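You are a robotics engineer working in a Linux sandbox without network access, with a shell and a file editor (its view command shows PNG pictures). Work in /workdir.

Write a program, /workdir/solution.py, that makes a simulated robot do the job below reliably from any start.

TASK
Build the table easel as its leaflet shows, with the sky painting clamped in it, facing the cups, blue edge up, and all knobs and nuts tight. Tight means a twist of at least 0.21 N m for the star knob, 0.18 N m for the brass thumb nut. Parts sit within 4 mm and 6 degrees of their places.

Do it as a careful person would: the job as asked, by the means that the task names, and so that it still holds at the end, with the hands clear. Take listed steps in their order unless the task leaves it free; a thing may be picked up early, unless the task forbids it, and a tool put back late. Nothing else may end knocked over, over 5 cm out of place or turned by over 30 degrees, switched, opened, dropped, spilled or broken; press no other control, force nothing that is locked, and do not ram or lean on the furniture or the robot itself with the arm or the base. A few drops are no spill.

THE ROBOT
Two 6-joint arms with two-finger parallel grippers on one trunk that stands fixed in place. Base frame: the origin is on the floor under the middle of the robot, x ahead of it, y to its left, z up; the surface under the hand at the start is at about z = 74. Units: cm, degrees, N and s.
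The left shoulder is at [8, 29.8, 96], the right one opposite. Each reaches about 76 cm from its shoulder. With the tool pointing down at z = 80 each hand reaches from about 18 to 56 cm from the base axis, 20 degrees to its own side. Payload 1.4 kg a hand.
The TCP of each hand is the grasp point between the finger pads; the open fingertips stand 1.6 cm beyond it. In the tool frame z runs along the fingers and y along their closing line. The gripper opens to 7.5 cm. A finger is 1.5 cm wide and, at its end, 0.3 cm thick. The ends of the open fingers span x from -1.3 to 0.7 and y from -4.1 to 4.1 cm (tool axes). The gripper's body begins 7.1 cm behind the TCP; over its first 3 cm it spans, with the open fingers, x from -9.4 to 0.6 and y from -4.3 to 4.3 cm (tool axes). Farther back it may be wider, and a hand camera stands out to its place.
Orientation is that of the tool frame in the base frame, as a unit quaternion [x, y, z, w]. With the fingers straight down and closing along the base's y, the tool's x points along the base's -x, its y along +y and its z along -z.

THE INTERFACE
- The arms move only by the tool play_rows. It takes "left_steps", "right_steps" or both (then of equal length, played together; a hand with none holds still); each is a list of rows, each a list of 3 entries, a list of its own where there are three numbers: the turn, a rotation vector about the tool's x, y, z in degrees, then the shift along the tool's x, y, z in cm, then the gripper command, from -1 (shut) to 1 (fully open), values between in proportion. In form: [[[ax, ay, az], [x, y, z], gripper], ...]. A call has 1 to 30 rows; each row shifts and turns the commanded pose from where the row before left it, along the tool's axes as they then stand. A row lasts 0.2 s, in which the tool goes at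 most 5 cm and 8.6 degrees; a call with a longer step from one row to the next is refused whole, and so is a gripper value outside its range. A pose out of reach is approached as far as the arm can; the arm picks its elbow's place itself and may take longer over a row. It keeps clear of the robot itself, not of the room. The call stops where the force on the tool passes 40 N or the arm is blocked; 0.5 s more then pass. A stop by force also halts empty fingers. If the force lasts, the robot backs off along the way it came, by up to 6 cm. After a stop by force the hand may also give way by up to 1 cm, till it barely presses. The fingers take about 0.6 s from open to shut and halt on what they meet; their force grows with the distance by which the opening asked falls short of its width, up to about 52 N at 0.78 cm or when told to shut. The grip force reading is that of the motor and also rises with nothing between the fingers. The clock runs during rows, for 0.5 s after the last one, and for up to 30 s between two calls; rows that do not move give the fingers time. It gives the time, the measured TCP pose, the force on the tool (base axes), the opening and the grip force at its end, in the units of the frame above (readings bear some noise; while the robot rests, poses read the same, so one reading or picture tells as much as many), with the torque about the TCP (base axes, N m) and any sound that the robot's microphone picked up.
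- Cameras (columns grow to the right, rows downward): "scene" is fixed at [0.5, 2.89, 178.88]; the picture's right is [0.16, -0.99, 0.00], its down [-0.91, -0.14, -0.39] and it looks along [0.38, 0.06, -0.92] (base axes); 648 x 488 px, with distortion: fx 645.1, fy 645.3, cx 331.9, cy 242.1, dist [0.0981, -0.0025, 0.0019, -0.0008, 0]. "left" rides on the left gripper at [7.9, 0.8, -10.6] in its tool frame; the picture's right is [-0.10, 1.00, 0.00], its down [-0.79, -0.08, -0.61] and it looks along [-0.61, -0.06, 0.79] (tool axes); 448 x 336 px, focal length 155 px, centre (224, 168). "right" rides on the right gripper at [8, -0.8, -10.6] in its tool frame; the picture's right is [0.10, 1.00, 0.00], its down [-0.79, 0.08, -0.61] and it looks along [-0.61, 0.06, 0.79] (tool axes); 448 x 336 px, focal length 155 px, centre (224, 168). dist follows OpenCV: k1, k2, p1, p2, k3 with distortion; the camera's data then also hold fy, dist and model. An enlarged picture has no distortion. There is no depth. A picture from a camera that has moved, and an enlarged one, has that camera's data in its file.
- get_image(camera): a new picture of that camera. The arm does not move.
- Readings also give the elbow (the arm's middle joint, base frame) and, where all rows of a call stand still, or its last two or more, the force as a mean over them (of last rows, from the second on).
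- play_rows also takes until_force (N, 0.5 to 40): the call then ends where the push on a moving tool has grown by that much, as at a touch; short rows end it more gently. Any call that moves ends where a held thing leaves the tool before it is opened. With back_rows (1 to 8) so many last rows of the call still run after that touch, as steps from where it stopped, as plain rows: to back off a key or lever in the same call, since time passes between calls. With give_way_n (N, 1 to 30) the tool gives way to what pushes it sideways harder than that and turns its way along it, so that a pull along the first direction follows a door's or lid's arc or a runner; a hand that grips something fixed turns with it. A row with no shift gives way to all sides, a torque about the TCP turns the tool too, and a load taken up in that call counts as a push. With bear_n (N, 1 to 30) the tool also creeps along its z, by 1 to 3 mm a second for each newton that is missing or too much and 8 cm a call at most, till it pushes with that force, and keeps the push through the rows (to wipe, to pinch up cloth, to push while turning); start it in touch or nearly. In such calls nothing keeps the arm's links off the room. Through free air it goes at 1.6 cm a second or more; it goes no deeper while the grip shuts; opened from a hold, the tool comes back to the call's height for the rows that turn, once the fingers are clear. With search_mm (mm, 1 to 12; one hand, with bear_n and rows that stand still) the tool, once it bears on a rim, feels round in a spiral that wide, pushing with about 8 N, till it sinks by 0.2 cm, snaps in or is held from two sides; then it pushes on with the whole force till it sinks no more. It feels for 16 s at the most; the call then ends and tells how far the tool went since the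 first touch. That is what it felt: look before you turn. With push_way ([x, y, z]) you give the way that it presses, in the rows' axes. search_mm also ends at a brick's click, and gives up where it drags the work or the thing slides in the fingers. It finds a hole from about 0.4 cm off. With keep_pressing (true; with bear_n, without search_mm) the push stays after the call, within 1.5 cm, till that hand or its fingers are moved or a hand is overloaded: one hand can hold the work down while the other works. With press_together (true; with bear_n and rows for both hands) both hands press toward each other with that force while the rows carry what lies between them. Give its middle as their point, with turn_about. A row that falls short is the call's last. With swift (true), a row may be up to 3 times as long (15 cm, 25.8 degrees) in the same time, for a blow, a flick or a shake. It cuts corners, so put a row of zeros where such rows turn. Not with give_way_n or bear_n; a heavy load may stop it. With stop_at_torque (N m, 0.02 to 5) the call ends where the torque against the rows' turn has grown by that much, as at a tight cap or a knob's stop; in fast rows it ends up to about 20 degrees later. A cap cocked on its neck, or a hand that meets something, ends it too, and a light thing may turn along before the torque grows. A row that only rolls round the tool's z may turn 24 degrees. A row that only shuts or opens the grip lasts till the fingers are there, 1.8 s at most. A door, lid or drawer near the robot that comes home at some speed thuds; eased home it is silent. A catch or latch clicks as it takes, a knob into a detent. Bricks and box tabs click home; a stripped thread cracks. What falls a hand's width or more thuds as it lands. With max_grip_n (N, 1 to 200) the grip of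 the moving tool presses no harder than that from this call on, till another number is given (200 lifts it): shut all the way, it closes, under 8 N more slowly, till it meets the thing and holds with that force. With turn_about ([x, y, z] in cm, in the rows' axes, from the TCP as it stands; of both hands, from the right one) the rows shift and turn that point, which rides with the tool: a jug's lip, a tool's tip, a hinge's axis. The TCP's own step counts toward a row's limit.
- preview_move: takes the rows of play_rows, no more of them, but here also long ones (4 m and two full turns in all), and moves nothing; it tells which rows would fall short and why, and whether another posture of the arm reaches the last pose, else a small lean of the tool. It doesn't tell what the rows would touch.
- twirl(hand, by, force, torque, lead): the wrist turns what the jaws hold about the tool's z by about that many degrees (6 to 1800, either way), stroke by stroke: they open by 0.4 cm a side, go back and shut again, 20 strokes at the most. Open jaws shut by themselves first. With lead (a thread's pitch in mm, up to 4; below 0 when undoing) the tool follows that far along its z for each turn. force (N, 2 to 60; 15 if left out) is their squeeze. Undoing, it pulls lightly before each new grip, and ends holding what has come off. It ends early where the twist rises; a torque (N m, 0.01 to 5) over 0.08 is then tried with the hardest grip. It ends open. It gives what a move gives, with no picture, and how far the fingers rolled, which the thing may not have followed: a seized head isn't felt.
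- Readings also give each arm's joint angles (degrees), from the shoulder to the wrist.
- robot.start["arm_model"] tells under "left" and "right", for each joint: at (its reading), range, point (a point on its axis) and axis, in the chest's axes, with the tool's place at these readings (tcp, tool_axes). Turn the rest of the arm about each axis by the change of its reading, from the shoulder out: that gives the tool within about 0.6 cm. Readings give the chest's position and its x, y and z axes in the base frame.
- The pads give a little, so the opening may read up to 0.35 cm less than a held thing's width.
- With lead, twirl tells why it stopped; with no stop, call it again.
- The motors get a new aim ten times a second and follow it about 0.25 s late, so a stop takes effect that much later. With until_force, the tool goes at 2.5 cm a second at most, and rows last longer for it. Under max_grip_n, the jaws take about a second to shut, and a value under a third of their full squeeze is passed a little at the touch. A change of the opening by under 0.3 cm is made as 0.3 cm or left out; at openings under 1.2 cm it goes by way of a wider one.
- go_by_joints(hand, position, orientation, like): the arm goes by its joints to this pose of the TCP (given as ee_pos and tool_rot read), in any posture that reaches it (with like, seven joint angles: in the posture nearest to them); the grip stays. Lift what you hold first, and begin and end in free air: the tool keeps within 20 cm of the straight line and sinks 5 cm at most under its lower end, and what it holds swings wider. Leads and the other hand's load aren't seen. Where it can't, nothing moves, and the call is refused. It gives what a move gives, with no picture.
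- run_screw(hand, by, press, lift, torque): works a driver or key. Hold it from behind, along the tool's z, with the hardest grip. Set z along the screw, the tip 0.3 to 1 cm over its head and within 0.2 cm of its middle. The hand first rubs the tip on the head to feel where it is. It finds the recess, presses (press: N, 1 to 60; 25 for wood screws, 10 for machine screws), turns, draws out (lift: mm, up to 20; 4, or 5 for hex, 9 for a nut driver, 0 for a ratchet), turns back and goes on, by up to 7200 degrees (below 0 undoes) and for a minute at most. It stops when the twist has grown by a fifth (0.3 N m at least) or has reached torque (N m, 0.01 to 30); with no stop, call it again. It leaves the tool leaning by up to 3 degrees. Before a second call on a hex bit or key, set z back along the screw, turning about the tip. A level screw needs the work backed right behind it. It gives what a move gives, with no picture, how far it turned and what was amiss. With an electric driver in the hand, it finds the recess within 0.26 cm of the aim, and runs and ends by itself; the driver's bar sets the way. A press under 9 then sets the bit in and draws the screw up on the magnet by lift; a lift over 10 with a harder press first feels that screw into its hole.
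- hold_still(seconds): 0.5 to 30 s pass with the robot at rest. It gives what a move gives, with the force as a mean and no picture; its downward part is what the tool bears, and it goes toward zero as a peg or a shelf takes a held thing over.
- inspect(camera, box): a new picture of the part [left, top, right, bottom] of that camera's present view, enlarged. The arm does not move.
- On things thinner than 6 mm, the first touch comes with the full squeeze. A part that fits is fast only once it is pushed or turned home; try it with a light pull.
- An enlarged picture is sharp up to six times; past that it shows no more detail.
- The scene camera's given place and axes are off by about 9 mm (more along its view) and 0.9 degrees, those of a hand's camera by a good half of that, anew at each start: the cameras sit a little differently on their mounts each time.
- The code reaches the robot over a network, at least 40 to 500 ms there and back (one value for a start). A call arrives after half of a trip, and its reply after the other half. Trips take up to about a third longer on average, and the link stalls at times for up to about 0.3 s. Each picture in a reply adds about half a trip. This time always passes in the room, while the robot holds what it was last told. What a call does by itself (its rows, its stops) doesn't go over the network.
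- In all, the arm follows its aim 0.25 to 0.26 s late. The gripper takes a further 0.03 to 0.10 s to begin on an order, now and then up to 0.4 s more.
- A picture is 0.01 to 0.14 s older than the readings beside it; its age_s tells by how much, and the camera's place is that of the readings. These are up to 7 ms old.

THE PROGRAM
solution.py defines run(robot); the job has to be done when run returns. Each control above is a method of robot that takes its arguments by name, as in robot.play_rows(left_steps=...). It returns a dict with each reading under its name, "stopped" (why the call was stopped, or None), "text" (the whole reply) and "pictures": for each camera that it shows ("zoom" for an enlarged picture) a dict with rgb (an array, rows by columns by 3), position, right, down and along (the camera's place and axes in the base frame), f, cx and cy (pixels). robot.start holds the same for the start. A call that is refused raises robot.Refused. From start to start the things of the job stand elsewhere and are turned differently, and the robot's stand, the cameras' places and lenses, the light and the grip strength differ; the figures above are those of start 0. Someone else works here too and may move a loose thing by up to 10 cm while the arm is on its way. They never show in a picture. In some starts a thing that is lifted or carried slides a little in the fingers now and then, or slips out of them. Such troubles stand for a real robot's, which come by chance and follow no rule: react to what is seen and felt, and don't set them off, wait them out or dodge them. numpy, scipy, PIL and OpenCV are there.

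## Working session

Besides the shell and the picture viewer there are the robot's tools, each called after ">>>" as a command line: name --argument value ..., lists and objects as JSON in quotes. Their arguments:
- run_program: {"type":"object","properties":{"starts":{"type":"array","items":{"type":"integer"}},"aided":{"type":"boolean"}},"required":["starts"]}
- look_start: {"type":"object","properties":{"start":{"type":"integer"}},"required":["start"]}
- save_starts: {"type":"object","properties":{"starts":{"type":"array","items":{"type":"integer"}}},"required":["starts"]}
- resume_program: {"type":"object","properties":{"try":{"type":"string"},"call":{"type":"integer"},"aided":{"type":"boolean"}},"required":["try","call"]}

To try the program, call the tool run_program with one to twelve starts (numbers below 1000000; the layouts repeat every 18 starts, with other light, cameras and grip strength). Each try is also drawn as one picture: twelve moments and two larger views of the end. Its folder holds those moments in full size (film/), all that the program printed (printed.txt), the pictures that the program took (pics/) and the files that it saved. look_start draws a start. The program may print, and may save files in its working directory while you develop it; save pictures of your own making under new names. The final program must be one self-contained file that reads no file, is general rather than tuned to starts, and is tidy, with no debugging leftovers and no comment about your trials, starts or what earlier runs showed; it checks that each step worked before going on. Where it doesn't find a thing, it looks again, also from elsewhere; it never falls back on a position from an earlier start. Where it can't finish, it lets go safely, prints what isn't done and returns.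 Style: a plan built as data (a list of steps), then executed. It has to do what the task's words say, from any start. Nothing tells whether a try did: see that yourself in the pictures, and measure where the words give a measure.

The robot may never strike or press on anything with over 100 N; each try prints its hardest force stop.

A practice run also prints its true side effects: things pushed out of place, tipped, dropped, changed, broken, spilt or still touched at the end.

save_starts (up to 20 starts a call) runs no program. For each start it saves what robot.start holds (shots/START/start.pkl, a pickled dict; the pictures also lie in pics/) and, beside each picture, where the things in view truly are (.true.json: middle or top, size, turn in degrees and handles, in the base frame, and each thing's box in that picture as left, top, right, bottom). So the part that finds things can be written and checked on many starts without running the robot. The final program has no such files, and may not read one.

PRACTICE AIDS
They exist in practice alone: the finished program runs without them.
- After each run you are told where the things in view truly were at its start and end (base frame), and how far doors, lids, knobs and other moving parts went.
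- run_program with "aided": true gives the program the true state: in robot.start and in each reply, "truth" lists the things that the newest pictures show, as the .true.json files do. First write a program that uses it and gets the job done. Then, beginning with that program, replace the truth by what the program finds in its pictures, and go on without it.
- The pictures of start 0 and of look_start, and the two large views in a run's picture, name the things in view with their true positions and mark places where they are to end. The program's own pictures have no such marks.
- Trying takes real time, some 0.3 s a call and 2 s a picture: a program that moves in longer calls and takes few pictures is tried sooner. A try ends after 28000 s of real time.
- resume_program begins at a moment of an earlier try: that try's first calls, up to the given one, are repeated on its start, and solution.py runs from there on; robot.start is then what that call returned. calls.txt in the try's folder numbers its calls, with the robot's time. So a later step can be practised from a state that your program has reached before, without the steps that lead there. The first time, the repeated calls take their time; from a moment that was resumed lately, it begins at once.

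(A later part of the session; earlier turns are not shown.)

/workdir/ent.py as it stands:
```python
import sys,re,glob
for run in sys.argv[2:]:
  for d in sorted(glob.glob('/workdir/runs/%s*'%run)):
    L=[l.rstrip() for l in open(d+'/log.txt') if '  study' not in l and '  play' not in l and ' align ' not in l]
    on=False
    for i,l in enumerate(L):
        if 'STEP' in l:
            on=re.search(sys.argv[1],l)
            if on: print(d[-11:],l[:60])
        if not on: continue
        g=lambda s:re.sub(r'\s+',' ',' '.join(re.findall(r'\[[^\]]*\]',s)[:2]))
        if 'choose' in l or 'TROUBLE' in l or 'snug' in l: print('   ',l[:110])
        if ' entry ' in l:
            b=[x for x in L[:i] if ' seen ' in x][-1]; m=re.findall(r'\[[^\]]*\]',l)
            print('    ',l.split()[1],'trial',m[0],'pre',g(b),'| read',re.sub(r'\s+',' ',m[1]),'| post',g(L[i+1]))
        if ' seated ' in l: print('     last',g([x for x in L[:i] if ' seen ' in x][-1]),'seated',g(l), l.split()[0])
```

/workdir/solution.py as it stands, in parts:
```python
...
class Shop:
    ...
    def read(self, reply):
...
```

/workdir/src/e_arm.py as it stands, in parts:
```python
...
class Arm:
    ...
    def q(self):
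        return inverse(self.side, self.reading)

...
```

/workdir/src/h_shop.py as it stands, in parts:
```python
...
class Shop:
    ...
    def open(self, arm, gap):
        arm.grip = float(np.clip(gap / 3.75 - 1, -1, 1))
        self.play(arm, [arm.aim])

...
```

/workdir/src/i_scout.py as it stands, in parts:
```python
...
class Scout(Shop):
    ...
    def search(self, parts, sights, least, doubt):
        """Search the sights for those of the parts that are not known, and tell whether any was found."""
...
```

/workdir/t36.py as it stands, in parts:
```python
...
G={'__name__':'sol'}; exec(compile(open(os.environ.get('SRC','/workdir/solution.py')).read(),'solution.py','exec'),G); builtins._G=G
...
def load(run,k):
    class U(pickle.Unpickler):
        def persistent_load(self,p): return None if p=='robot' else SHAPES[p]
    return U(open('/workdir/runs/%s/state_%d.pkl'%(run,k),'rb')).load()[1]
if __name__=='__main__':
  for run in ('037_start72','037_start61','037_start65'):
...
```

```bash
cd /workdir; python ent.py "mount.*(upright|nut)" 041 2>&1 | grep -v choose | grep -v last | cut -c1-190 | head -90
```

```text
41_start127  919 #402 STEP 10 mount right upright cpu 141 real 1012
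     #434 trial [-0.13 -0.05] pre [-0.01 0.14 4.06] [ 0.1 -0.1 0.3] | read [0.16 0.12 3.03] | post [0.11 0.12 3.07] [ 0.7 -0.6 0.3]
41_start127 1009 #446 STEP 11 mount left upright cpu 147 real 1092
     #479 trial [-0.12 -0.07] pre [0.03 0.01 4.01] [-0. -0.1 0.1] | read [0.02 0.02 3. ] | post [0.06 0.15 3.01] [ 0.3 -0. -0.3]
41_start129 1196 #553 STEP 10 mount right upright cpu 269 real 1382
     #574 trial [-0.13 -0.06] pre [ 0.04 -0.01 3.89] [-0.1 0. 0.1] | read [0.1 0.39 3.2 ] | post [0.16 0.34 3.24] [ 0.9 -0.3 0. ]
41_start129 1251 #586 STEP 11 mount left upright cpu 274 real 1440
     #611 trial [-0.12 -0.07] pre [-0.06 0.01 3.87] [0.1 0.3 0.1] | read [0.09 0.2 2.96] | post [0.12 0.22 2.93] [-0. -0.1 -0.5]
41_start129 1842 #908 STEP 18 mount left nut cpu 325 real 2120
     #935 trial [-0.1  -0.06] pre [-0.03 0.04 1.64] [0.1 0.2 0. ] | read [0.02 0.09 0.72] | post [0.09 0.01 0.76] [0.2 1. 0. ]
41_start129 2079 #1046 STEP 20 mount right nut cpu 342 real 2468
     #1081 trial [-0.11 -0.05] pre [-0.01 0.14 1.67] [ 0. 0. -0.] | read [-0.04 0.07 0.76] | post [-0.08 0.02 0.8 ] [-0.2 -1. -0.2]
41_start131  931 #416 STEP 10 mount right upright cpu 160 real 1017
     954 #425 TROUBLE mount the upright is not where it was
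     #455 trial [-0.12 -0.08] pre [ 0.06 -0.01 3.94] [ 0. -0. -0.3] | read [ 0.05 -0.09 2.61] | post [0.01 0.11 2.64] [-0.2 -0.1 0.7]
41_start131 1031 #467 STEP 11 mount left upright cpu 169 real 1111
     #495 trial [-0.1  -0.09] pre [ 0.01 -0.02 3.94] [-0.1 0. -0. ] | read [0.61 0.49 3.51] | post [0.73 0.39 3.61] [ 1.3 -2.3 1.1]
     #513 trial [-0.1  -0.09] pre [ 0.23 -0.07 3.9 ] [ 0. -0.1 -0. ] | read [0.15 0.02 2.91] | post [0.01 0.11 2.91] [-0.1 -0.4 0.2]
41_start131 1677 #805 STEP 18 mount left nut cpu 225 real 1897
     #832 trial [-0.09 -0.08] pre [-0.01 0.07 1.73] [-0. -0. 0.3] | read [0.08 0.05 0.71] | post [0.1 0.01 0.73] [-0.1 -1.4 0.3]
41_start131 1963 #951 STEP 20 mount right nut cpu 240 real 2305
     #984 trial [ 0.03 -0.12] pre [-0.08 -0.04 1.67] [-0.2 0.6 -0.4] | read [ 0.6 -0.04 1.32] | post [ 0.15 -0.11 1.46] [-0.1 -1.6 -0.3]
     #1004 trial [ 0.03 -0.12] pre [0.11 0.05 1.91] [ 0.2 0.1 -0. ] | read [ 0.64 -0.02 1.33] | post [ 0.72 -0.02 1.41] [-0.1 -2.1 0.1]
     #1021 trial [ 0.03 -0.23] pre [0.09 0.13 1.73] [-0.2 0.1 0.1] | read [ 0.52 -0.04 1.4 ] | post [0.29 0.03 1.42] [-0.1 -1.8 -0. ]
     #1040 trial [ 0.03 -0.01] pre [0.17 0.07 2.21] [ 0.1 -0.2 0.1] | read [0.54 0.04 1.4 ] | post [ 0.53 -0.15 1.43] [-0.2 -2.1 -0.1]
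     #1058 trial [ 0.13 -0.17] pre [-0.04 -0.05 1.83] [ 0. -0. -0.1] | read [ 0.49 -0.03 1.35] | post [0.41 0.02 1.44] [-0.1 -1.6 -0.4]
     #1074 trial [-0.06 -0.06] pre [-0.01 0.03 1.76] [ 0.1 0.1 -0. ] | read [0.68 0.08 1.36] | post [0.49 0.06 1.46] [-0.1 -2.4 -0.2]
     #1092 trial [-0.06 -0.17] pre [-0.07 0.12 1.98] [-0. 0.1 0.3] | read [ 0.18 -0.1 0.78] | post [-0.15 -0.09 0.81] [-0.3 -1. -0.2]
41_start132  911 #443 STEP 10 mount right upright cpu 167 real 1038
     #475 trial [-0.1 -0.1] pre [-0.03 0.12 4.03] [ 0.1 -0.2 0. ] | read [0.27 0.43 3.46] | post [0.39 0.28 3.5 ] [ 0.9 -1.2 0.3]
     #488 trial [-0.1 -0.1] pre [0.04 0.04 3.91] [-0. -0. -0.2] | read [0.15 0.38 3.43] | post [0.25 0.28 3.53] [ 1.1 -1.1 0.4]
     #506 trial [-0.1  -0.21] pre [-0.02 0.13 3.91] [ 0.1 -0. 0.1] | read [0.4 0.33 3.42] | post [0.46 0.28 3.56] [ 1.4 -1.4 0.3]
     #523 trial [-0.1   0.01] pre [ 0.05 -0.06 3.99] [ 0.2 0.2 -0. ] | read [0.46 0.51 3.46] | post [0.51 0.51 3.61] [ 1.6 -1.1 0.3]
     #532 trial [-0.   -0.15] pre [ 0.06 -0.03 3.93] [ 0.1 0.1 -0.1] | read [0.64 0.5 3.53] | post [0.59 0.52 3.62] [ 1.3 -1.6 0.7]
     #552 trial [-0.2  -0.04] pre [-0.08 0.11 4.08] [ 0. -0.2 0.2] | read [ 0.11 -0.03 2.68] | post [0.01 0.09 2.71] [ 0.1 -0.3 0. ]
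41_start132 1101 #566 STEP 11 mount left upright cpu 182 real 1283
     #589 trial [-0.08 -0.11] pre [-0.16 -0.08 3.93] [-0.2 0.5 0. ] | read [0.53 0.6 3.47] | post [0.55 0.67 3.61] [ 2. -1.8 0.7]
     #599 trial [-0.08 -0.11] pre [-0.06 0.02 3.95] [-0.2 0.2 -0. ] | read [0.43 0.64 3.55] | post [0.48 0.65 3.61] [ 1.1 -1.5 0.3]
     #617 trial [-0.08 -0.22] pre [ 0.08 -0.05 3.89] [0.1 0.1 0. ] | read [0.26 0.65 3.5 ] | post [0.29 0.65 3.62] [ 1.5 -1. 0.5]
     #628 trial [-0.08 -0.  ] pre [-0. 0.01 4.04] [ 0.1 0.2 -0. ] | read [-0.01 0.41 3.32] | post [-0.04 0.15 3.4 ] [-0.1 -0.2 0.6]
     #642 trial [ 0.01 -0.17] pre [ 0.01 -0.02 3.94] [ 0. -0.2 0. ] | read [0.61 0.69 3.53] | post [0.73 0.62 3.59] [ 1.9 -1.5 0.5]
     #653 trial [-0.18 -0.06] pre [-0.11 -0.02 3.92] [-0.1 0.3 -0. ] | read [0.33 0.7 3.52] | post [0.46 0.62 3.55] [ 1.7 -1.8 0.2]
     #673 trial [-0.18 -0.17] pre [ 0.07 -0.1 4.05] [-0. 0.3 -0.3] | read [0.57 0.35 3.42] | post [0.6 0.35 3.56] [ 1.6 -1.8 0.1]
     #690 trial [ 0.01 -0.06] pre [0.01 0.13 4.05] [ 0.2 -0.2 0.1] | read [0.48 0.67 3.53] | post [0.44 0.72 3.56] [ 1.7 -1.6 0.6]
     #706 trial [ 0.02 -0.29] pre [ 0.14 -0.1 3.93] [ 0.1 0.2 -0. ] | read [0.36 0.42 3.47] | post [0.29 0.53 3.56] [ 1.4 -1.7 0.3]
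     #722 trial [-0.18  0.06] pre [ 0.11 -0.04 4.03] [ 0. -0.1 -0.2] | read [0.5 0.47 3.51] | post [0.47 0.49 3.55] [ 1.2 -1.7 0.6]
     #735 trial [ 0.12 -0.11] pre [0.07 0.02 4.02] [ 0.3 -0.4 0.1] | read [0.61 0.58 3.56] | post [0.58 0.61 3.57] [ 1.6 -1.7 0.4]
     #752 trial [-0.28 -0.11] pre [ 0.01 -0.1 3.94] [-0.3 0.4 -0. ] | read [0.26 0.14 2.92] | post [0.13 0.21 2.93] [ 0.5 -0.7 0.2]
41_start132 2089 #1111 STEP 18 mount left nut cpu 278 real 2494
     #1148 trial [-0.07 -0.1 ] pre [-0.1 -0.01 1.66] [-0.2 0.1 0. ] | read [ 0.16 -0.05 0.61] | post [ 0.17 -0.16 0.62] [ 0. -1.2 -0. ]
41_start132 2362 #1266 STEP 20 mount right nut cpu 297 real 2850
     #1306 trial [-0.08 -0.08] pre [-0.05 -0.01 1.83] [ 0. -0.1 0.1] | read [0.03 0.11 0.71] | post [0.08 0.02 0.69] [-0.3 -1.3 0.3]
41_start133 1042 #422 STEP 10 mount right upright cpu 191 real 1105
     #454 trial [-0.12 -0.07] pre [-0.07 0.1 3.86] [-0.1 0.1 0.2] | read [0.24 0.48 3.5 ] | post [0.43 0.53 3.58] [ 1.9 -0.8 0.4]
     #469 trial [-0.12 -0.07] pre [-0.02 -0.04 4. ] [-0.1 0. -0. ] | read [ 0.1 -0.04 2.75] | post [0.07 0.09 2.73] [-0.7 0.2 0.9]
41_start133 1158 #481 STEP 11 mount left upright cpu 199 real 1245
     #510 trial [-0.1 -0.1] pre [0.03 0.05 4.05] [ 0.2 0.1 -0. ] | read [0.07 0.3 3.13] | post [0.02 0.1 3.13] [-0.5 -0.5 1. ]
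41_start133 1866 #806 STEP 18 mount left nut cpu 258 real 2075
     #834 trial [-0.09 -0.08] pre [-0.06 -0. 1.73] [0.1 0.2 0.5] | read [0.9 0.03 1.41] | post [ 0.36 -0.09 1.51] [ 0. -2.9 0.8]
     #849 trial [-0.09 -0.08] pre [0.31 0.04 1.61] [ 0. 0. -0.2] | read [0.84 0.2 1.38] | post [0.47 0.05 1.47] [-0.1 -3. 0.6]
     #864 trial [-0.09 -0.19] pre [-0.02 -0.09 1.68] [-0.1 0.4 -0.1] | read [0.87 0.13 1.37] | post [0.36 0.15 1.46] [ 0.3 -2.9 0.9]
     #881 trial [-0.09  0.03] pre [-0.01 -0.03 1.66] [-0.2 0.4 -0.2] | read [0.81 0.22 1.34] | post [0.45 0.03 1.42] [ 0.2 -1.7 0.6]
     #899 trial [ 0.01 -0.14] pre [0.26 0.01 1.72] [-0. 0.4 0. ] | read [0.76 0.07 1.33] | post [ 0.52 -0.23 1.38] [ 0.3 -2.5 0.6]
     #914 trial [-0.18 -0.03] pre [-0. 0.06 1.61] [-0.4 0.3 -0. ] | read [0.11 0.03 0.76] | post [-0.09 -0.09 0.78] [ 0.2 -0.2 0.2]
41_start133 2342 #1044 STEP 20 mount right nut cpu 301 real 2738
    2378 #1058 TROUBLE mount the nut is not where it was
    2397 #1069 TROUBLE mount the nut is not where it was
    2419 #1080 TROUBLE mount the nut is not where it was
    2441 #1091 TROUBLE mount the nut is not where it was
    2462 #1102 TROUBLE mount the nut is not where it was
    2484 #1113 TROUBLE mount the nut is not where it was
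     #1150 trial [-0.1  -0.07] pre [ 0.05 -0.01 1.74] [ 0.2 -0.2 -0. ] | read [0.61 0.27 1.25] | post [0.46 0.12 1.32] [ 0.5 -1.9 0.1]
     #1167 trial [-0.1  -0.07] pre [-0.04 0. 1.62] [0.1 0.2 0.2] | read [-0.02 0.13 0.71] | post [ 0.01 -0. 0.71] [-0. -1.5 0.1]
41_start136  925 #468 STEP 10 mount right upright cpu 159 real 1055
     #501 trial [-0.11 -0.09] pre [0.08 0.01 3.94] [ 0. -0. -0.1] | read [ 0.25 -0.02 2.85] | post [0.2 0.07 2.9 ] [ 0.3 -0.6 -0.1]
41_start136 1007 #513 STEP 11 mount left upright cpu 164 real 1131
     #548 trial [-0.1 -0.1] pre [0.03 0.05 4.07] [ 0.3 -0.2 -0. ] | read [0.08 0.5 3.38] | post [0.24 0.39 3.42] [ 0.7 -0.1 0.4]
     #564 trial [-0.1 -0.1] pre [ 0. -0.01 3.91] [ 0.2 0.1 -0.2] | read [0.15 0.35 3.22] | post [0.15 0.34 3.27] [ 0.9 -0.6 0.2]
     #577 trial [-0.1  -0.21] pre [-0.1 0.03 3.96] [0.1 0. 0. ] | read [0.42 0.43 3.44] | post [0.55 0.36 3.55] [ 1.1 -1.2 0.6]
     #594 trial [-0.1   0.01] pre [0.09 0.11 4.01] [ 0.2 -0.2 0.1] | read [0.21 0.17 3.14] | post [0.16 0.21 3.19] [ 0.4 -0.6 0.1]
41_start136 1669 #884 STEP 18 mount left nut cpu 220 real 1929
     #919 trial [-0.08 -0.08] pre [ 0.01 -0.08 1.63] [ 0. -0.1 0.2] | read [ 0.56 -0.04 1.2 ] | post [ 0.34 -0.06 1.31] [ 0.1 -1.9 0.4]
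     #938 trial [-0.08 -0.08] pre [ 0.1 -0.04 1.75] [-0. 0.2 -0.1] | read [0.75 0.04 1.17] | post [ 0.63 -0.05 1.32] [ 0.1 -2.4 0.1]
     #952 trial [-0.08 -0.19] pre [0.08 0.05 1.71] [-0. -0. 0.] | read [0.5 0.03 1.2 ] | post [ 0.31 -0.08 1.32] [ 0.3 -1.9 0.5]
     #969 trial [-0.08  0.03] pre [ 0.05 -0. 1.67] [-0.2 0.1 0.1] | read [ 0.61 -0.03 1.15] | post [ 0.43 -0.04 1.3 ] [ 0.3 -2.2 0.3]
     #988 trial [ 0.01 -0.14] pre [ 0.08 -0.12 1.74] [-0. 0. -0.6] | read [0. 0.06 0.7 ] | post [0.06 0.12 0.71] [ 0.2 -0.4 0.1]
41_start136 2034 #1103 STEP 20 mount right nut cpu 254 real 2464
     #1138 trial [-0.09 -0.07] pre [-0.01 -0.04 1.74] [-0.1 0.1 -0.1] | read [0.08 0.08 0.69] | post [ 0.2 -0.02 0.65] [ 0. -1.3 0.1]
```

```bash
cd /workdir; cat > t45.py <<'E'
import sys,re,glob,numpy as np
kind=sys.argv[1]
nums=lambda s:np.array(re.findall(r'-?\d+\.?\d*(?:e-?\d+)?',s),float)
for run in sys.argv[2:]:
  for d in sorted(glob.glob('/workdir/runs/%s*'%run)):
    try: L=[l.rstrip() for l in open(d+'/log.txt') if '  study' not in l and '  play' not in l and ' align ' not in l]
    except: continue
    on=False
    for i,l in enumerate(L):
        if 'STEP' in l: on=re.search('mount.*'+kind,l); name=l.split()[5] if on else ''; E=[]
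        if not on: continue
        if 'choose' in l: ch=' '.join(l.split()[-2:])
        if ' entry ' in l:
            b=[x for x in L[:i] if ' seen ' in x][-1]; m=re.findall(r'\[[^\]]*\]',l)
            g=lambda s:nums(re.findall(r'\[[^\]]*\]',s)[0])
            try: E.append((nums(m[0]),g(b),g(L[i+1])))
            except: pass
        if ' seated ' in l and E:
            last=g([x for x in L[:i] if ' seen ' in x][-1]); t,p,q=E[-1]
            print(d[-12:],name,ch,'n',len(E),'true',(t+q[:2]).round(2),'last',last[:2],'| starts rel true',' '.join('(%.2f %.2f)'%tuple(a+b[:2]-t-q[:2]) for a,b,_ in E))
E
python t45.py upright 034 035 036 037 038 039 040 041 | cut -c1-260
```

```text
/034_start56 right left 1 n 7 true [-0.06  0.35] last [-0.05  0.37] | starts rel true (0.05 -0.40) (0.08 -0.36) (0.04 -0.55) (-0.06 -0.15) (0.10 -0.50) (-0.22 -0.05) (-0.10 -0.46)
/034_start56 left left 2 n 12 true [-0.07  0.37] last [-0.04  0.34] | starts rel true (0.01 -0.44) (0.03 -0.44) (0.12 -0.47) (0.14 -0.21) (0.14 -0.48) (-0.09 -0.31) (-0.17 -0.41) (0.37 -0.34) (0.03 -0.41) (-0.02 -0.15) (0.17 -0.36) (-0.26 -0.41)
/034_start62 right left 2 n 3 true [-0.04  0.07] last [-0.08  0.11] | starts rel true (-0.01 -0.06) (0.04 -0.13) (-0.08 -0.31)
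/034_start62 left left 2 n 2 true [-0.08  0.22] last [-0.07  0.25] | starts rel true (0.05 -0.20) (0.07 -0.29)
/034_start63 right left 1 n 1 true [-0.05  0.19] last [-0.01  0.37] | starts rel true (-0.05 -0.26)
/034_start63 left left 1 n 3 true [-0.06  0.37] last [-0.04  0.42] | starts rel true (-0.02 -0.33) (0.07 -0.43) (0.15 -0.52)
/035_start60 right left 2 n 6 true [-0.04  0.01] last [0.02 0.01] | starts rel true (0.22 0.15) (0.03 0.15) (0.09 -0.02) (0.33 0.30) (0.35 0.22) (-0.03 -0.01)
/035_start60 left left 1 n 4 true [-0.06  0.02] last [-0.11  0.02] | starts rel true (0.21 0.25) (0.24 0.23) (0.19 0.05) (0.04 0.10)
/035_start62 right left 6 n 1 true [-0.07  0.  ] last [-0.04 -0.01] | starts rel true (0.07 -0.13)
/035_start62 left left 0 n 1 true [-0.04  0.16] last [-0.05  0.09] | starts rel true (0.02 -0.08)
/039_start92 right left 1 n 1 true [-0.09  0.  ] last [-0.15 -0.07] | starts rel true (-0.03 -0.09)
/039_start92 left left 2 n 2 true [-0.15  0.04] last [-0.14  0.  ] | starts rel true (-0.04 -0.20) (-0.06 -0.03)
/039_start94 right left 1 n 1 true [ 0.07 -0.05] last [ 0.06 -0.05] | starts rel true (-0.20 0.03)
/039_start94 left left 5 n 1 true [ 0.07 -0.03] last [ 0.08 -0.05] | starts rel true (-0.30 -0.01)
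/039_start96 right left 1 n 1 true [-0.05  0.16] last [-0.06  0.12] | starts rel true (-0.15 -0.16)
/039_start96 left left 1 n 1 true [-0.06  0.17] last [-0.05  0.16] | starts rel true (-0.04 -0.20)
041_start127 right left 1 n 1 true [-0.02  0.07] last [-0.05  0.1 ] | starts rel true (-0.12 0.02)
041_start127 left left 2 n 1 true [-0.06  0.08] last [-0.04  0.08] | starts rel true (-0.03 -0.14)
041_start129 right left 9 n 1 true [0.03 0.28] last [0.02 0.26] | starts rel true (-0.12 -0.35)
041_start129 left left 1 n 1 true [0.   0.15] last [0.01 0.11] | starts rel true (-0.18 -0.21)
041_start131 right left 1 n 1 true [-0.11  0.03] last [-0.1   0.02] | starts rel true (0.05 -0.12)
041_start131 left left 2 n 2 true [-0.09  0.02] last [-0.09  0.02] | starts rel true (-0.00 -0.13) (0.22 -0.18)
041_start132 right left 1 n 6 true [-0.19  0.05] last [-0.19  0.04] | starts rel true (0.06 -0.03) (0.13 -0.11) (0.07 -0.13) (0.14 -0.10) (0.25 -0.23) (-0.09 0.02)
041_start132 right left 1 n 6 true [-0.19  0.05] last [-0.19  0.04] | starts rel true (0.06 -0.03) (0.13 -0.11) (0.07 -0.13) (0.14 -0.10) (0.25 -0.23) (-0.09 0.02)
041_start132 left left 1 n 12 true [-0.15  0.1 ] last [-0.17  0.12] | starts rel true (-0.09 -0.29) (0.01 -0.19) (0.15 -0.37) (0.07 -0.09) (0.17 -0.29) (-0.14 -0.18) (0.04 -0.37) (0.17 -0.03) (0.31 -0.49) (0.08 -0.08) (0.34 -0.19) (-0.12 -0.31)
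041_start132 left left 1 n 12 true [-0.15  0.1 ] last [-0.17  0.12] | starts rel true (-0.09 -0.29) (0.01 -0.19) (0.15 -0.37) (0.07 -0.09) (0.17 -0.29) (-0.14 -0.18) (0.04 -0.37) (0.17 -0.03) (0.31 -0.49) (0.08 -0.08) (0.34 -0.19) (-0.12 -0.31)
041_start133 right left 1 n 2 true [-0.05  0.02] last [-0.05  0.07] | starts rel true (-0.14 0.01) (-0.09 -0.13)
041_start133 left left 5 n 1 true [-0.08  0.  ] last [-0.07  0.05] | starts rel true (0.01 -0.05)
041_start136 right left 1 n 1 true [ 0.09 -0.02] last [ 0.08 -0.02] | starts rel true (-0.12 -0.06)
041_start136 left left 1 n 4 true [0.06 0.22] last [0.08 0.23] | starts rel true (-0.13 -0.27) (-0.16 -0.33) (-0.26 -0.40) (-0.07 -0.10)
```

```bash
cd /workdir; cat dbg.py | head -70; cat wrap.py; python - <<'E'
import pickle
R=pickle.load(open('runs/041_start131/replies.pkl','rb'))
print(type(R),len(R)); 
x=R[984] if not isinstance(R,dict) else list(R.items())[0]
print(str(x)[:900])
E
```

```text
import pickle, time as _time, traceback
_LOG = open("log.txt", "w"); _N = [0]; _T0 = _time.time(); _NOW = [0]
np.set_printoptions(precision=2, suppress=True, linewidth=200)
def say(*a):
    print("%4.0f #%d" % (_NOW[0], _C[0]), *a, file=_LOG, flush=True)
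def _draw(view, bodies, screens):
    im = view.rgb.copy()
    for b in bodies:
        P, D = view.visible(b, screens)
        if len(P) == 0: continue
        U, N, _, Q = view.normals(b.T, P, D); o, w = view.edges_near(U, N, 2)
        for u, oo, ww in zip(U, o, w):
            cv2.circle(im, (int(u[0] * 16), int(u[1] * 16)), 10, (0, 255, 255) if ww > 0 and abs(oo) < 1 else (255, 0, 0), -1, cv2.LINE_AA, 4)
    return im
def note(what, *a):
    if what == "play":
        side, n, options, r = a; _NOW[0] = r["time"]
        extra = " | ".join(l for l in r["text"].split("\n") if l and not l.startswith(("time", "left_", "right_", "chest", "truth", "left joints", "right joints")))[:300]
        say("  play", side[0], n, options or "", np.array(r[side + "_ee_pos"]), "F", r[side + "_wrist_force"], "M", r[side + "_torque"], "gap", r[side + "_finger_gap"], extra)
    elif what == "study":
        views, shares, shop = a; _N[0] += 1
        say("  study", _N[0], " ".join("%s %.2f/%d" % (b.kind, s, n) for b, (s, n) in shares.items()))
        scr = shop.screens(); ims = [_draw(v, list(shares), scr) for v in views]
        h = max(i.shape[0] for i in ims)
        cv2.imwrite("v%03d.jpg" % _N[0], np.hstack([np.pad(i, ((0, h - len(i)), (0, 0), (0, 0))) for i in ims])[..., ::-1])
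    elif what != "try":
        say(what, *a)
NAMES = {'easel base': 'base', 'foot beam': 'beam', 'star knob': 'knob', 'easel upright': 'upright', 'ledge peg': 'peg', 'canvas ledge': 'ledge', 'sky painting': 'painting', 'top clamp': 'clamp', 'head rail': 'rail', 'brass thumb nut': 'nut', 'dipper cup': 'cup'}
def truth_pose(t):
    T = on_table(t['centre'][0], t['centre'][1], t['yaw'])
    if t['name'] == 'easel upright': T = T @ shift(0, -13.1, .9) @ turn(X, -90)
    if t['name'] == 'sky painting': T = T @ shift(z=.8)
    return T
def fmt(T):
    return "%s %s" % (T[:3, 3].round(2), np.degrees(log3(T[:3, :3])).round(1))
class Rec:
    """logs replies so that a run can be replayed offline"""
    def __init__(self, robot):
        self.robot, self.start, self.Refused = robot, robot.start, robot.Refused
        self.f = open("replies.pkl", "wb"); self.save("start", {}, robot.start)
    def save(self, name, k, r):
        r = dict(r); r["pictures"] = {c: dict(p, rgb=cv2.imencode(".png", p["rgb"])[1]) for c, p in (r.get("pictures") or {}).items()}
        pickle.dump((name, k, r), self.f); self.f.flush()
    def __getattr__(self, name):
        def call(**k):
            r = getattr(self.robot, name)(**k); self.save(name, k, r); _C[0] += 1; return r
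        return call
_C = [0]
import sys, types, os
def _expose():
    m = sys.modules.setdefault(__name__, types.ModuleType(__name__)); m.__dict__.update(globals())
class _P(pickle.Pickler):
    def persistent_id(self, o):
        if isinstance(o, Shape):
            return next((k for k, s in SHAPES.items() if s is o), None)
        return "robot" if isinstance(o, Rec) else None
    def reducer_override(self, o):
        if isinstance(o, type) and globals().get(o.__name__) is o: return (eval, ("__import__('builtins')._G[%r]" % o.__name__,))
        return NotImplemented
RESUME = None; UPTO = 99
def checkpoint(w, k, step):
    if RESUME and k < RESUME[1] or k > UPTO: return False
    _P(open("state_%s.pkl" % k, "wb")).dump((_C[0], w)); say("STEP", k, *step[:1], step[1] if len(step) > 1 and isinstance(step[1], str) else "", "cpu %.0f real %.0f" % (_time.process_time(), _time.time() - _T0))
    return True
def begin(robot):
    return restore(robot, "/workdir/runs/%s/state_%d.pkl" % RESUME) if RESUME else Builder(Rec(robot))
def restore(robot, path):
    import builtins; builtins._G = globals()
    rec = Rec(robot)
    class U(pickle.Unpickler):
_run = run
def run(robot):
    try: _run(robot)
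    except Exception: say(traceback.format_exc()); print(traceback.format_exc()[-400:])
    say("END cpu %.0f real %.0f" % (_time.process_time(), _time.time() - _T0))
<class 'tuple'> 3Traceback (most recent call last):
  File "<stdin>", line 4, in <module>
IndexError: tuple index out of range
```

```bash
cd /workdir; cat > t46.py <<'E'
import sys,re,glob,pickle,numpy as np
from scipy.spatial.transform import Rotation as Ro
kind=sys.argv[1]
nums=lambda s:np.array(re.findall(r'-?\d+\.?\d*(?:e-?\d+)?',s),float)
def replies(d):
    f=open(d+'/replies.pkl','rb'); out=[]
    while True:
        try: n,k,r=pickle.load(f)
        except Exception: return out
        r.pop('pictures',0); r.pop('truth',0); out.append(r)
for run in sys.argv[2:]:
  for d in sorted(glob.glob('/workdir/runs/%s*'%run)):
    try: L=[l.rstrip() for l in open(d+'/log.txt') if '  study' not in l and '  play' not in l and ' align ' not in l]
    except: continue
    on=False; R=None
    for i,l in enumerate(L):
        if 'STEP' in l: on=re.search('mount.*'+kind,l); name=l.split()[5] if on else ''; E=[]
        if not on: continue
        if 'choose' in l: ch=l.split()[-2:]
        if ' entry ' in l:
            R=R or replies(d); c0=int(L[0].split()[1][1:]) if 'STEP 0' not in ' '.join(L[:3]) else 0
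            b=[x for x in L[:i] if ' seen ' in x][-1]; m=re.findall(r'\[[^\]]*\]',l)
            g=lambda s,k=0:nums(re.findall(r'\[[^\]]*\]',s)[k])
            try:
                r=R[int(b.split()[1][1:])-c0]; M=Ro.from_quat(r[ch[0]+'_tool_rot']).as_matrix()
                fw=np.arctan2(-M[0,1],M[1,1]); by=np.radians(g(b,3)[2]); a=fw-by
                t=nums(m[0]); t=np.array([[np.cos(a),np.sin(a)],[-np.sin(a),np.cos(a)]])@t
                E.append((t,g(b),g(L[i+1])))
            except Exception as e: print('?',e)
        if ' seated ' in l and E:
            t,p,q=E[-1]
            print(d[-12:],name,*ch,'n',len(E),'true',(t+q[:2]).round(2),'|',' '.join('aim(%.2f %.2f)+(%.2f %.2f)'%(*a,*b[:2]) for a,b,_ in E)); E=[]
E
python t46.py nut 036 037 038 039 040 041 | cut -c1-260; python t46.py knob 041 | cut -c1-200
```

```text
? 'left_tool_rot'
? 'left_tool_rot'
? 'left_tool_rot'
? 'left_tool_rot'
? 'left_tool_rot'
? 'left_tool_rot'
? 'left_tool_rot'
? 'left_tool_rot'
? 'left_tool_rot'
? 'left_tool_rot'
? 'right_tool_rot'
? 'right_tool_rot'
? 'right_tool_rot'
? 'right_tool_rot'
? 'right_tool_rot'
? 'right_tool_rot'
? 'right_tool_rot'
? 'left_tool_rot'
? 'left_tool_rot'
? 'left_tool_rot'
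? 'right_tool_rot'
? 'right_tool_rot'
? 'right_tool_rot'
? 'right_tool_rot'
? 'right_tool_rot'
? 'right_tool_rot'
? 'right_tool_rot'
? 'left_tool_rot'
? 'left_tool_rot'
? 'left_tool_rot'
? 'left_tool_rot'
? 'left_tool_rot'
? 'left_tool_rot'
? 'left_tool_rot'
? 'left_tool_rot'
? 'left_tool_rot'
? 'left_tool_rot'
? 'left_tool_rot'
? 'left_tool_rot'
? 'left_tool_rot'
? 'left_tool_rot'
? 'left_tool_rot'
? 'left_tool_rot'
? 'right_tool_rot'
? 'right_tool_rot'
? 'left_tool_rot'
? 'left_tool_rot'
? 'left_tool_rot'
? 'right_tool_rot'
? 'left_tool_rot'
? 'left_tool_rot'
? 'left_tool_rot'
? 'left_tool_rot'
? 'right_tool_rot'
? 'right_tool_rot'
? 'right_tool_rot'
? 'right_tool_rot'
? 'right_tool_rot'
? 'left_tool_rot'
```

```bash
cd /workdir; sed -i "s/out.append(r)/out.append(r if 'left_tool_rot' in r else out[-1])/" t46.py; python t46.py nut 036 037 038 039 040 041 | cut -c1-260; python t46.py knob 041 | cut -c1-200
```

```text
/039_start92 left left 1 n 7 true [-0.17  0.02] | aim(0.00 0.00)+(-0.07 -0.18) aim(0.00 0.00)+(-0.04 -0.05) aim(-0.08 -0.08)+(0.11 0.00) aim(0.08 0.08)+(-0.06 -0.05) aim(0.02 -0.11)+(0.07 0.08) aim(-0.03 0.11)+(-0.02 -0.14) aim(-0.11 0.03)+(-0.01 -0.02)
/039_start92 right left 0 n 1 true [-0.12  0.05] | aim(0.00 0.00)+(-0.01 0.06)
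/039_start94 left left 1 n 2 true [-0.01  0.  ] | aim(0.00 0.00)+(0.03 -0.03) aim(0.00 0.00)+(0.04 0.03)
/039_start94 right right 2 n 7 true [-0.03  0.03] | aim(0.00 0.00)+(-0.04 0.01) aim(0.00 0.00)+(-0.10 0.06) aim(-0.11 -0.00)+(0.01 0.01) aim(0.11 0.00)+(0.03 0.00) aim(-0.06 -0.10)+(0.10 0.07) aim(0.05 0.10)+(0.02 0.16) aim(-0.06 0.10)+(0.08 -0.17)
041_start129 left left 1 n 1 true [-0.03  0.01] | aim(-0.12 0.00)+(-0.03 0.04)
041_start129 right left 1 n 1 true [-0.2   0.03] | aim(-0.12 0.01)+(-0.01 0.14)
041_start131 left left 1 n 1 true [-0.02  0.01] | aim(-0.12 0.00)+(-0.01 0.07)
041_start131 right right 2 n 7 true [-0.29  0.02] | aim(-0.12 0.01)+(-0.08 -0.04) aim(-0.12 0.01)+(0.11 0.05) aim(-0.23 0.04)+(0.09 0.13) aim(-0.02 -0.03)+(0.17 0.07) aim(-0.20 -0.07)+(-0.04 -0.05) aim(-0.04 0.07)+(-0.01 0.03) aim(-0.14 0.11)+(-0.07 0.12)
041_start132 left left 1 n 1 true [ 0.05 -0.15] | aim(-0.12 0.01)+(-0.10 -0.01)
041_start132 right left 1 n 1 true [-0.03  0.02] | aim(-0.11 0.00)+(-0.05 -0.01)
041_start133 left left 1 n 6 true [-0.23  0.03] | aim(-0.12 0.02)+(-0.06 -0.00) aim(-0.12 0.02)+(0.31 0.04) aim(-0.20 -0.06)+(-0.02 -0.09) aim(-0.04 0.09)+(-0.01 -0.03) aim(-0.10 -0.10)+(0.26 0.01) aim(-0.14 0.12)+(-0.00 0.06)
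041_start133 right left 2 n 2 true [-0.11 -0.  ] | aim(-0.12 -0.00)+(0.05 -0.01) aim(-0.12 -0.00)+(-0.04 0.00)
041_start136 left left 1 n 5 true [-0.03  0.02] | aim(-0.11 0.00)+(0.01 -0.08) aim(-0.11 0.00)+(0.10 -0.04) aim(-0.19 -0.07)+(0.08 0.05) aim(-0.03 0.08)+(0.05 -0.00) aim(-0.09 -0.10)+(0.08 -0.12)
041_start136 right left 1 n 1 true [ 0.09 -0.  ] | aim(-0.11 0.02)+(-0.01 -0.04)
041_start127 left right 3 n 1 true [0.31 0.  ] | aim(0.00 0.00)+(0.05 -0.07)
041_start127 right right 3 n 1 true [0.38 0.03] | aim(0.00 0.00)+(-0.01 0.21)
041_start129 left left 2 n 1 true [0.08 0.01] | aim(0.00 0.00)+(-0.03 -0.01)
041_start129 right left 3 n 1 true [0.24 0.  ] | aim(0.00 0.00)+(-0.01 -0.03)
041_start131 left left 1 n 1 true [ 0.12 -0.03] | aim(0.00 0.00)+(0.03 0.07)
041_start131 right right 3 n 1 true [0.25 0.05] | aim(0.00 0.00)+(0.02 -0.09)
041_start132 left left 0 n 1 true [-0.02  0.01] | aim(0.00 0.00)+(-0.04 -0.04)
041_start132 right left 1 n 1 true [0.03 0.01] | aim(0.00 0.00)+(-0.05 -0.06)
041_start133 left left 0 n 1 true [0.03 0.01] | aim(0.00 0.00)+(0.06 -0.02)
041_start133 right left 0 n 1 true [0.1  0.05] | aim(0.00 0.00)+(0.03 -0.00)
041_start136 left right 0 n 5 true [ 0.2  -0.01] | aim(0.00 0.00)+(0.06 0.01) aim(0.00 0.00)+(0.05 0.05) aim(0.09 -0.06)+(-0.03 0.00) aim(-0.09 0.06)+(-0.06 -0.04) aim(0.11 0.05)+(0.09 -0.05)
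041_start136 right left 2 n 1 true [0.1  0.02] | aim(0.00 0.00)+(0.05 0.00)
```

```bash
cd /workdir; cat t36.py; cat > t47.py <<'E'
import os,sys,numpy as np
os.environ['SRC']='runs/041_start129/solution.py'
exec(open('t36.py').read().split('if __name__')[0])
for s in (127,129,131,132,133,136):
  for k in (10,12):
    try: G,w=load('041_start%d'%s,k)
    except Exception as e: print(s,k,repr(e)); continue
    b=w.seated['foot beam']; print(s,k,G['fmt'](G['inv'](G['SEATS']['foot beam'].pose)@b.local), G['fmt'](w.base.T))
E
python t47.py; grep -n "beam" src/c_parts.py
```

```text
import sys,os,pickle,numpy as np,builtins
os.chdir('/workdir/tmp')
G={'__name__':'sol'}; exec(compile(open(os.environ.get('SRC','/workdir/solution.py')).read(),'solution.py','exec'),G); builtins._G=G
globals().update({k:v for k,v in G.items() if not k.startswith('__')})
def load(run,k):
    class U(pickle.Unpickler):
        def persistent_load(self,p): return None if p=='robot' else SHAPES[p]
    return U(open('/workdir/runs/%s/state_%d.pkl'%(run,k),'rb')).load()[1]
if __name__=='__main__':
  for run in ('037_start72','037_start61','037_start65'):
    W=load(run,1); part=W.loose('beam')[0]; print(run,fmt(part.T),fmt(W.fixtures[0].T))
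    offsets = np.array([over(part, lift[2, 3]) for lift in LIFT]); obs=W.fixed_things([part]); puts=W.puts(SEATS['foot beam'],obs)
    for arm in W.arms:
        for i,g in list(enumerate(HANDLING['beam'].grasps))[4:]:
            for T in TWO_WAYS:
                qs=[arm.joints_for(o@part.T@T@g.pose,1) for o in offsets]
                if slack(np.array(qs)).min()>-5: print(arm.side,i,(part.T@T@g.pose)[:3,3].round(1),'slack %.0f'%slack(np.array(qs)).min(),'own',[round(arm.room([q],7.5,[]),2) for q in qs],'stand %.2f'%arm.room(qs,7.5,W.fixtures[:1],own=False),'all %.2f'%arm.room(qs,7.5,obs,own=False),'strain %.1f'%strain(arm,offsets@part.T@T@g.pose),(arm,g) in puts)
14:    beam = Shape().block(both(12), both(2), (0, BEAM))
27:        beam.ring((k * STUD_X, 0, BEAM), 0.5).frame(both(0.93, k * POST_X), both(0.93), BEAM)
42:    return {"base": base, "beam": beam, "knob": knob, "upright": post, "peg": peg, "ledge": ledge,Traceback (most recent call last):
  File "/workdir/t47.py", line 3, in <module>
    exec(open('t36.py').read().split('if __name__')[0])
    ~~~~^^^^^^^^^^^^^^^^^^^^^^^^^^^^^^^^^^^^^^^^^^^^^^^
  File "<string>", line 3, in <module>
FileNotFoundError: [Errno 2] No such file or directory: 'runs/041_start129/solution.py'
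```

```bash
cd /workdir; sed -i "s#'runs/041#'/workdir/runs/041#; s/try: G,w=load/try: w=load/" t47.py; python t47.py
```

```text
127 10 [0.03 0.07 0.03] [  -0.3    0.8 -180. ] [40.01  2.14 74.  ] [  0.    0.  -59.9]
127 12 [0.02 0.07 0.03] [  -0.3    0.7 -180. ] [39.94  1.97 74.  ] [  0.    0.  -59.7]
129 10 [0.03 0.09 0.01] [-0.1 -0.2  0.1] [37.93 14.06 74.  ] [  0.    0.  -50.1]
129 12 [0.03 0.09 0.01] [-0.1 -0.2  0.1] [37.74 13.78 74.  ] [  0.    0.  -48.2]
131 10 [-0.04  0.02 -0.01] [ 0.3  0.  -0. ] [39.99 11.99 74.  ] [  0.    0.  -59.7]
131 12 [-0.04  0.02 -0.01] [ 0.3  0.  -0. ] [39.86 12.09 74.  ] [  0.    0.  -60.6]
132 10 [-0.11  0.04 -0.01] [ 0.1  0.1 -0.1] [38.25  7.81 74.  ] [  0.    0.  -80.3]
132 12 [-0.1   0.04 -0.01] [ 0.1  0.  -0.1] [38.22  7.84 74.  ] [  0.    0.  -80.3]
133 10 [-0.05 -0.05 -0.03] [-0.4  0.   0.2] [34.24 19.94 74.  ] [  0.    0.  -49.9]
133 12 [-0.04 -0.06 -0.03] [-0.3  0.   0.2] [33.97 19.73 74.  ] [  0.    0.  -51.8]
136 10 [ 0.1  -0.02 -0.  ] [ -0.2  -0.7 180. ] [37.98  2.06 74.  ] [  0.    0.  -79.9]
136 12 [ 0.1  -0.01 -0.  ] [   0.3    0.8 -180. ] [37.99  1.96 74.  ] [  0.    0.  -79.3]
```

```bash
cd /workdir; cat sub.py; grep -n "self.robot" src/d_view.py; grep -n "class Body" -A32 src/b_shape.py; for s in 47 49 50 51 52 53; do cat tmp/s$s.txt | cut -c1-240; done; ps aux | grep t21 | head -3
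```

```text
def sub(f,a,b):
    import glob
    p=glob.glob('/workdir/src/'+f+'*')[0]; s=open(p).read(); assert s.count(a)==1,(f,a,s.count(a)); open(p,'w').write(s.replace(a,b))
def cut(f,a,b,new):
    """replace from the start of a up to (not including) b"""
    import glob
    p=glob.glob('/workdir/src/'+f+'*')[0]; s=open(p).read(); assert s.count(a)==1,(f,a,s.count(a)); i=s.index(a); j=s.index(b,i+1) if b else len(s); open(p,'w').write(s[:i]+new+s[j:])
25:        self.charts, self.robot = {}, []
78:            keep = keep[~self.hidden(apply(T, P[keep]), [body] + [s for s in screens + self.robot if s is not body], body)]
119:class Body:
120-    """A shape at a pose, which may ride on another body."""
121-
122-    def __init__(self, kind, shape, local, parent=None):
123-        self.kind, self.shape, self.local, self.parent = kind, shape, local, parent
124-
125-    @property
126-    def T(self):
127-        return self.local if self.parent is None else self.parent.T @ self.local
128-
129-    def place(self, T):
130-        self.local = T if self.parent is None else inv(self.parent.T) @ T
131-
132-    def attach(self, parent):
133-        T = self.T
134-        self.parent = parent
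135-        self.place(T)
136-
137-    def bounds(self):
138-        corners = apply(self.T, self.shape.corners)
139-        return corners.min(0), corners.max(0)
140-
141-    def chain(self):
142-        return [self] + (self.parent.chain() if self.parent else [])
47 102s err [np.float64(2.6), np.float64(2.3)] sup 0.85 ['gauge [ 0.2 -0.1] 0.2 1.000 stand 0.3'] ba 0.91 be 0.98 le 1.05 cl 0.97 up 1.03 ra 1.04 pa 0.96 cu 0.80 kn 0.87 nu 0.90 pe 0.86
49 50s err [np.float64(1.6), np.float64(1.9)] sup 0.85 ['gauge [ 0.  -0.1] -0.2 1.001 stand 0.0'] ba 1.06 be 1.17 le 1.08 cl 1.19 up 1.19 ra 1.20 pa 1.12 cu 0.92 kn 0.97 nu 0.87 pe 0.81
50 77s err [np.float64(1.9), np.float64(1.4)] sup 0.82 ['gauge [0.2 0.2] 0.1 1.001 stand 0.0'] ba 1.10 be 1.07 le 1.10 cl 1.00 up 1.12 ra 1.09 pa 1.13 cu 0.81 kn 0.89 nu 1.00 pe 1.00
51 52s err [np.float64(1.8), np.float64(1.8)] sup 0.87 ['gauge [-0. -0.] 0.2 1.001 stand 0.0'] ba 1.20 be 1.16 le 1.08 cl 1.16 up 1.16 ra 1.15 pa 1.08 cu 0.89 kn 0.95 nu 0.93 pe 0.88
52 53s err [np.float64(2.4), np.float64(1.9)] sup 0.81 ['gauge [0.1 0.1] -0.0 1.001 stand 0.0'] ba 1.18 be 1.12 le 1.09 cl 1.13 up 1.18 ra 1.14 pa 1.15 cu 0.95 kn 0.92 nu 0.81 pe 0.87
53 59s err [np.float64(2.1), np.float64(1.5)] sup 0.86 ['gauge [ 0.1 -0.1] -0.1 1.001 stand 0.1'] ba 1.15 be 1.11 le 1.10 cl 1.19 up 1.22 ra 1.17 pa 1.06 cu 0.96 kn 0.91 nu 0.83 pe 0.79
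agent    12098  0.0  0.0   3660  2420 ?        S    15:22   0:00 xargs -P 2 -I{} sh -c Q=1 python t21.py {} > tmp/s{}.txt 2>&1
agent    12696  0.0  0.1   5260  4180 ?        S    15:35   0:00 sh -c Q=1 python t21.py 63 > tmp/s63.txt 2>&1
```

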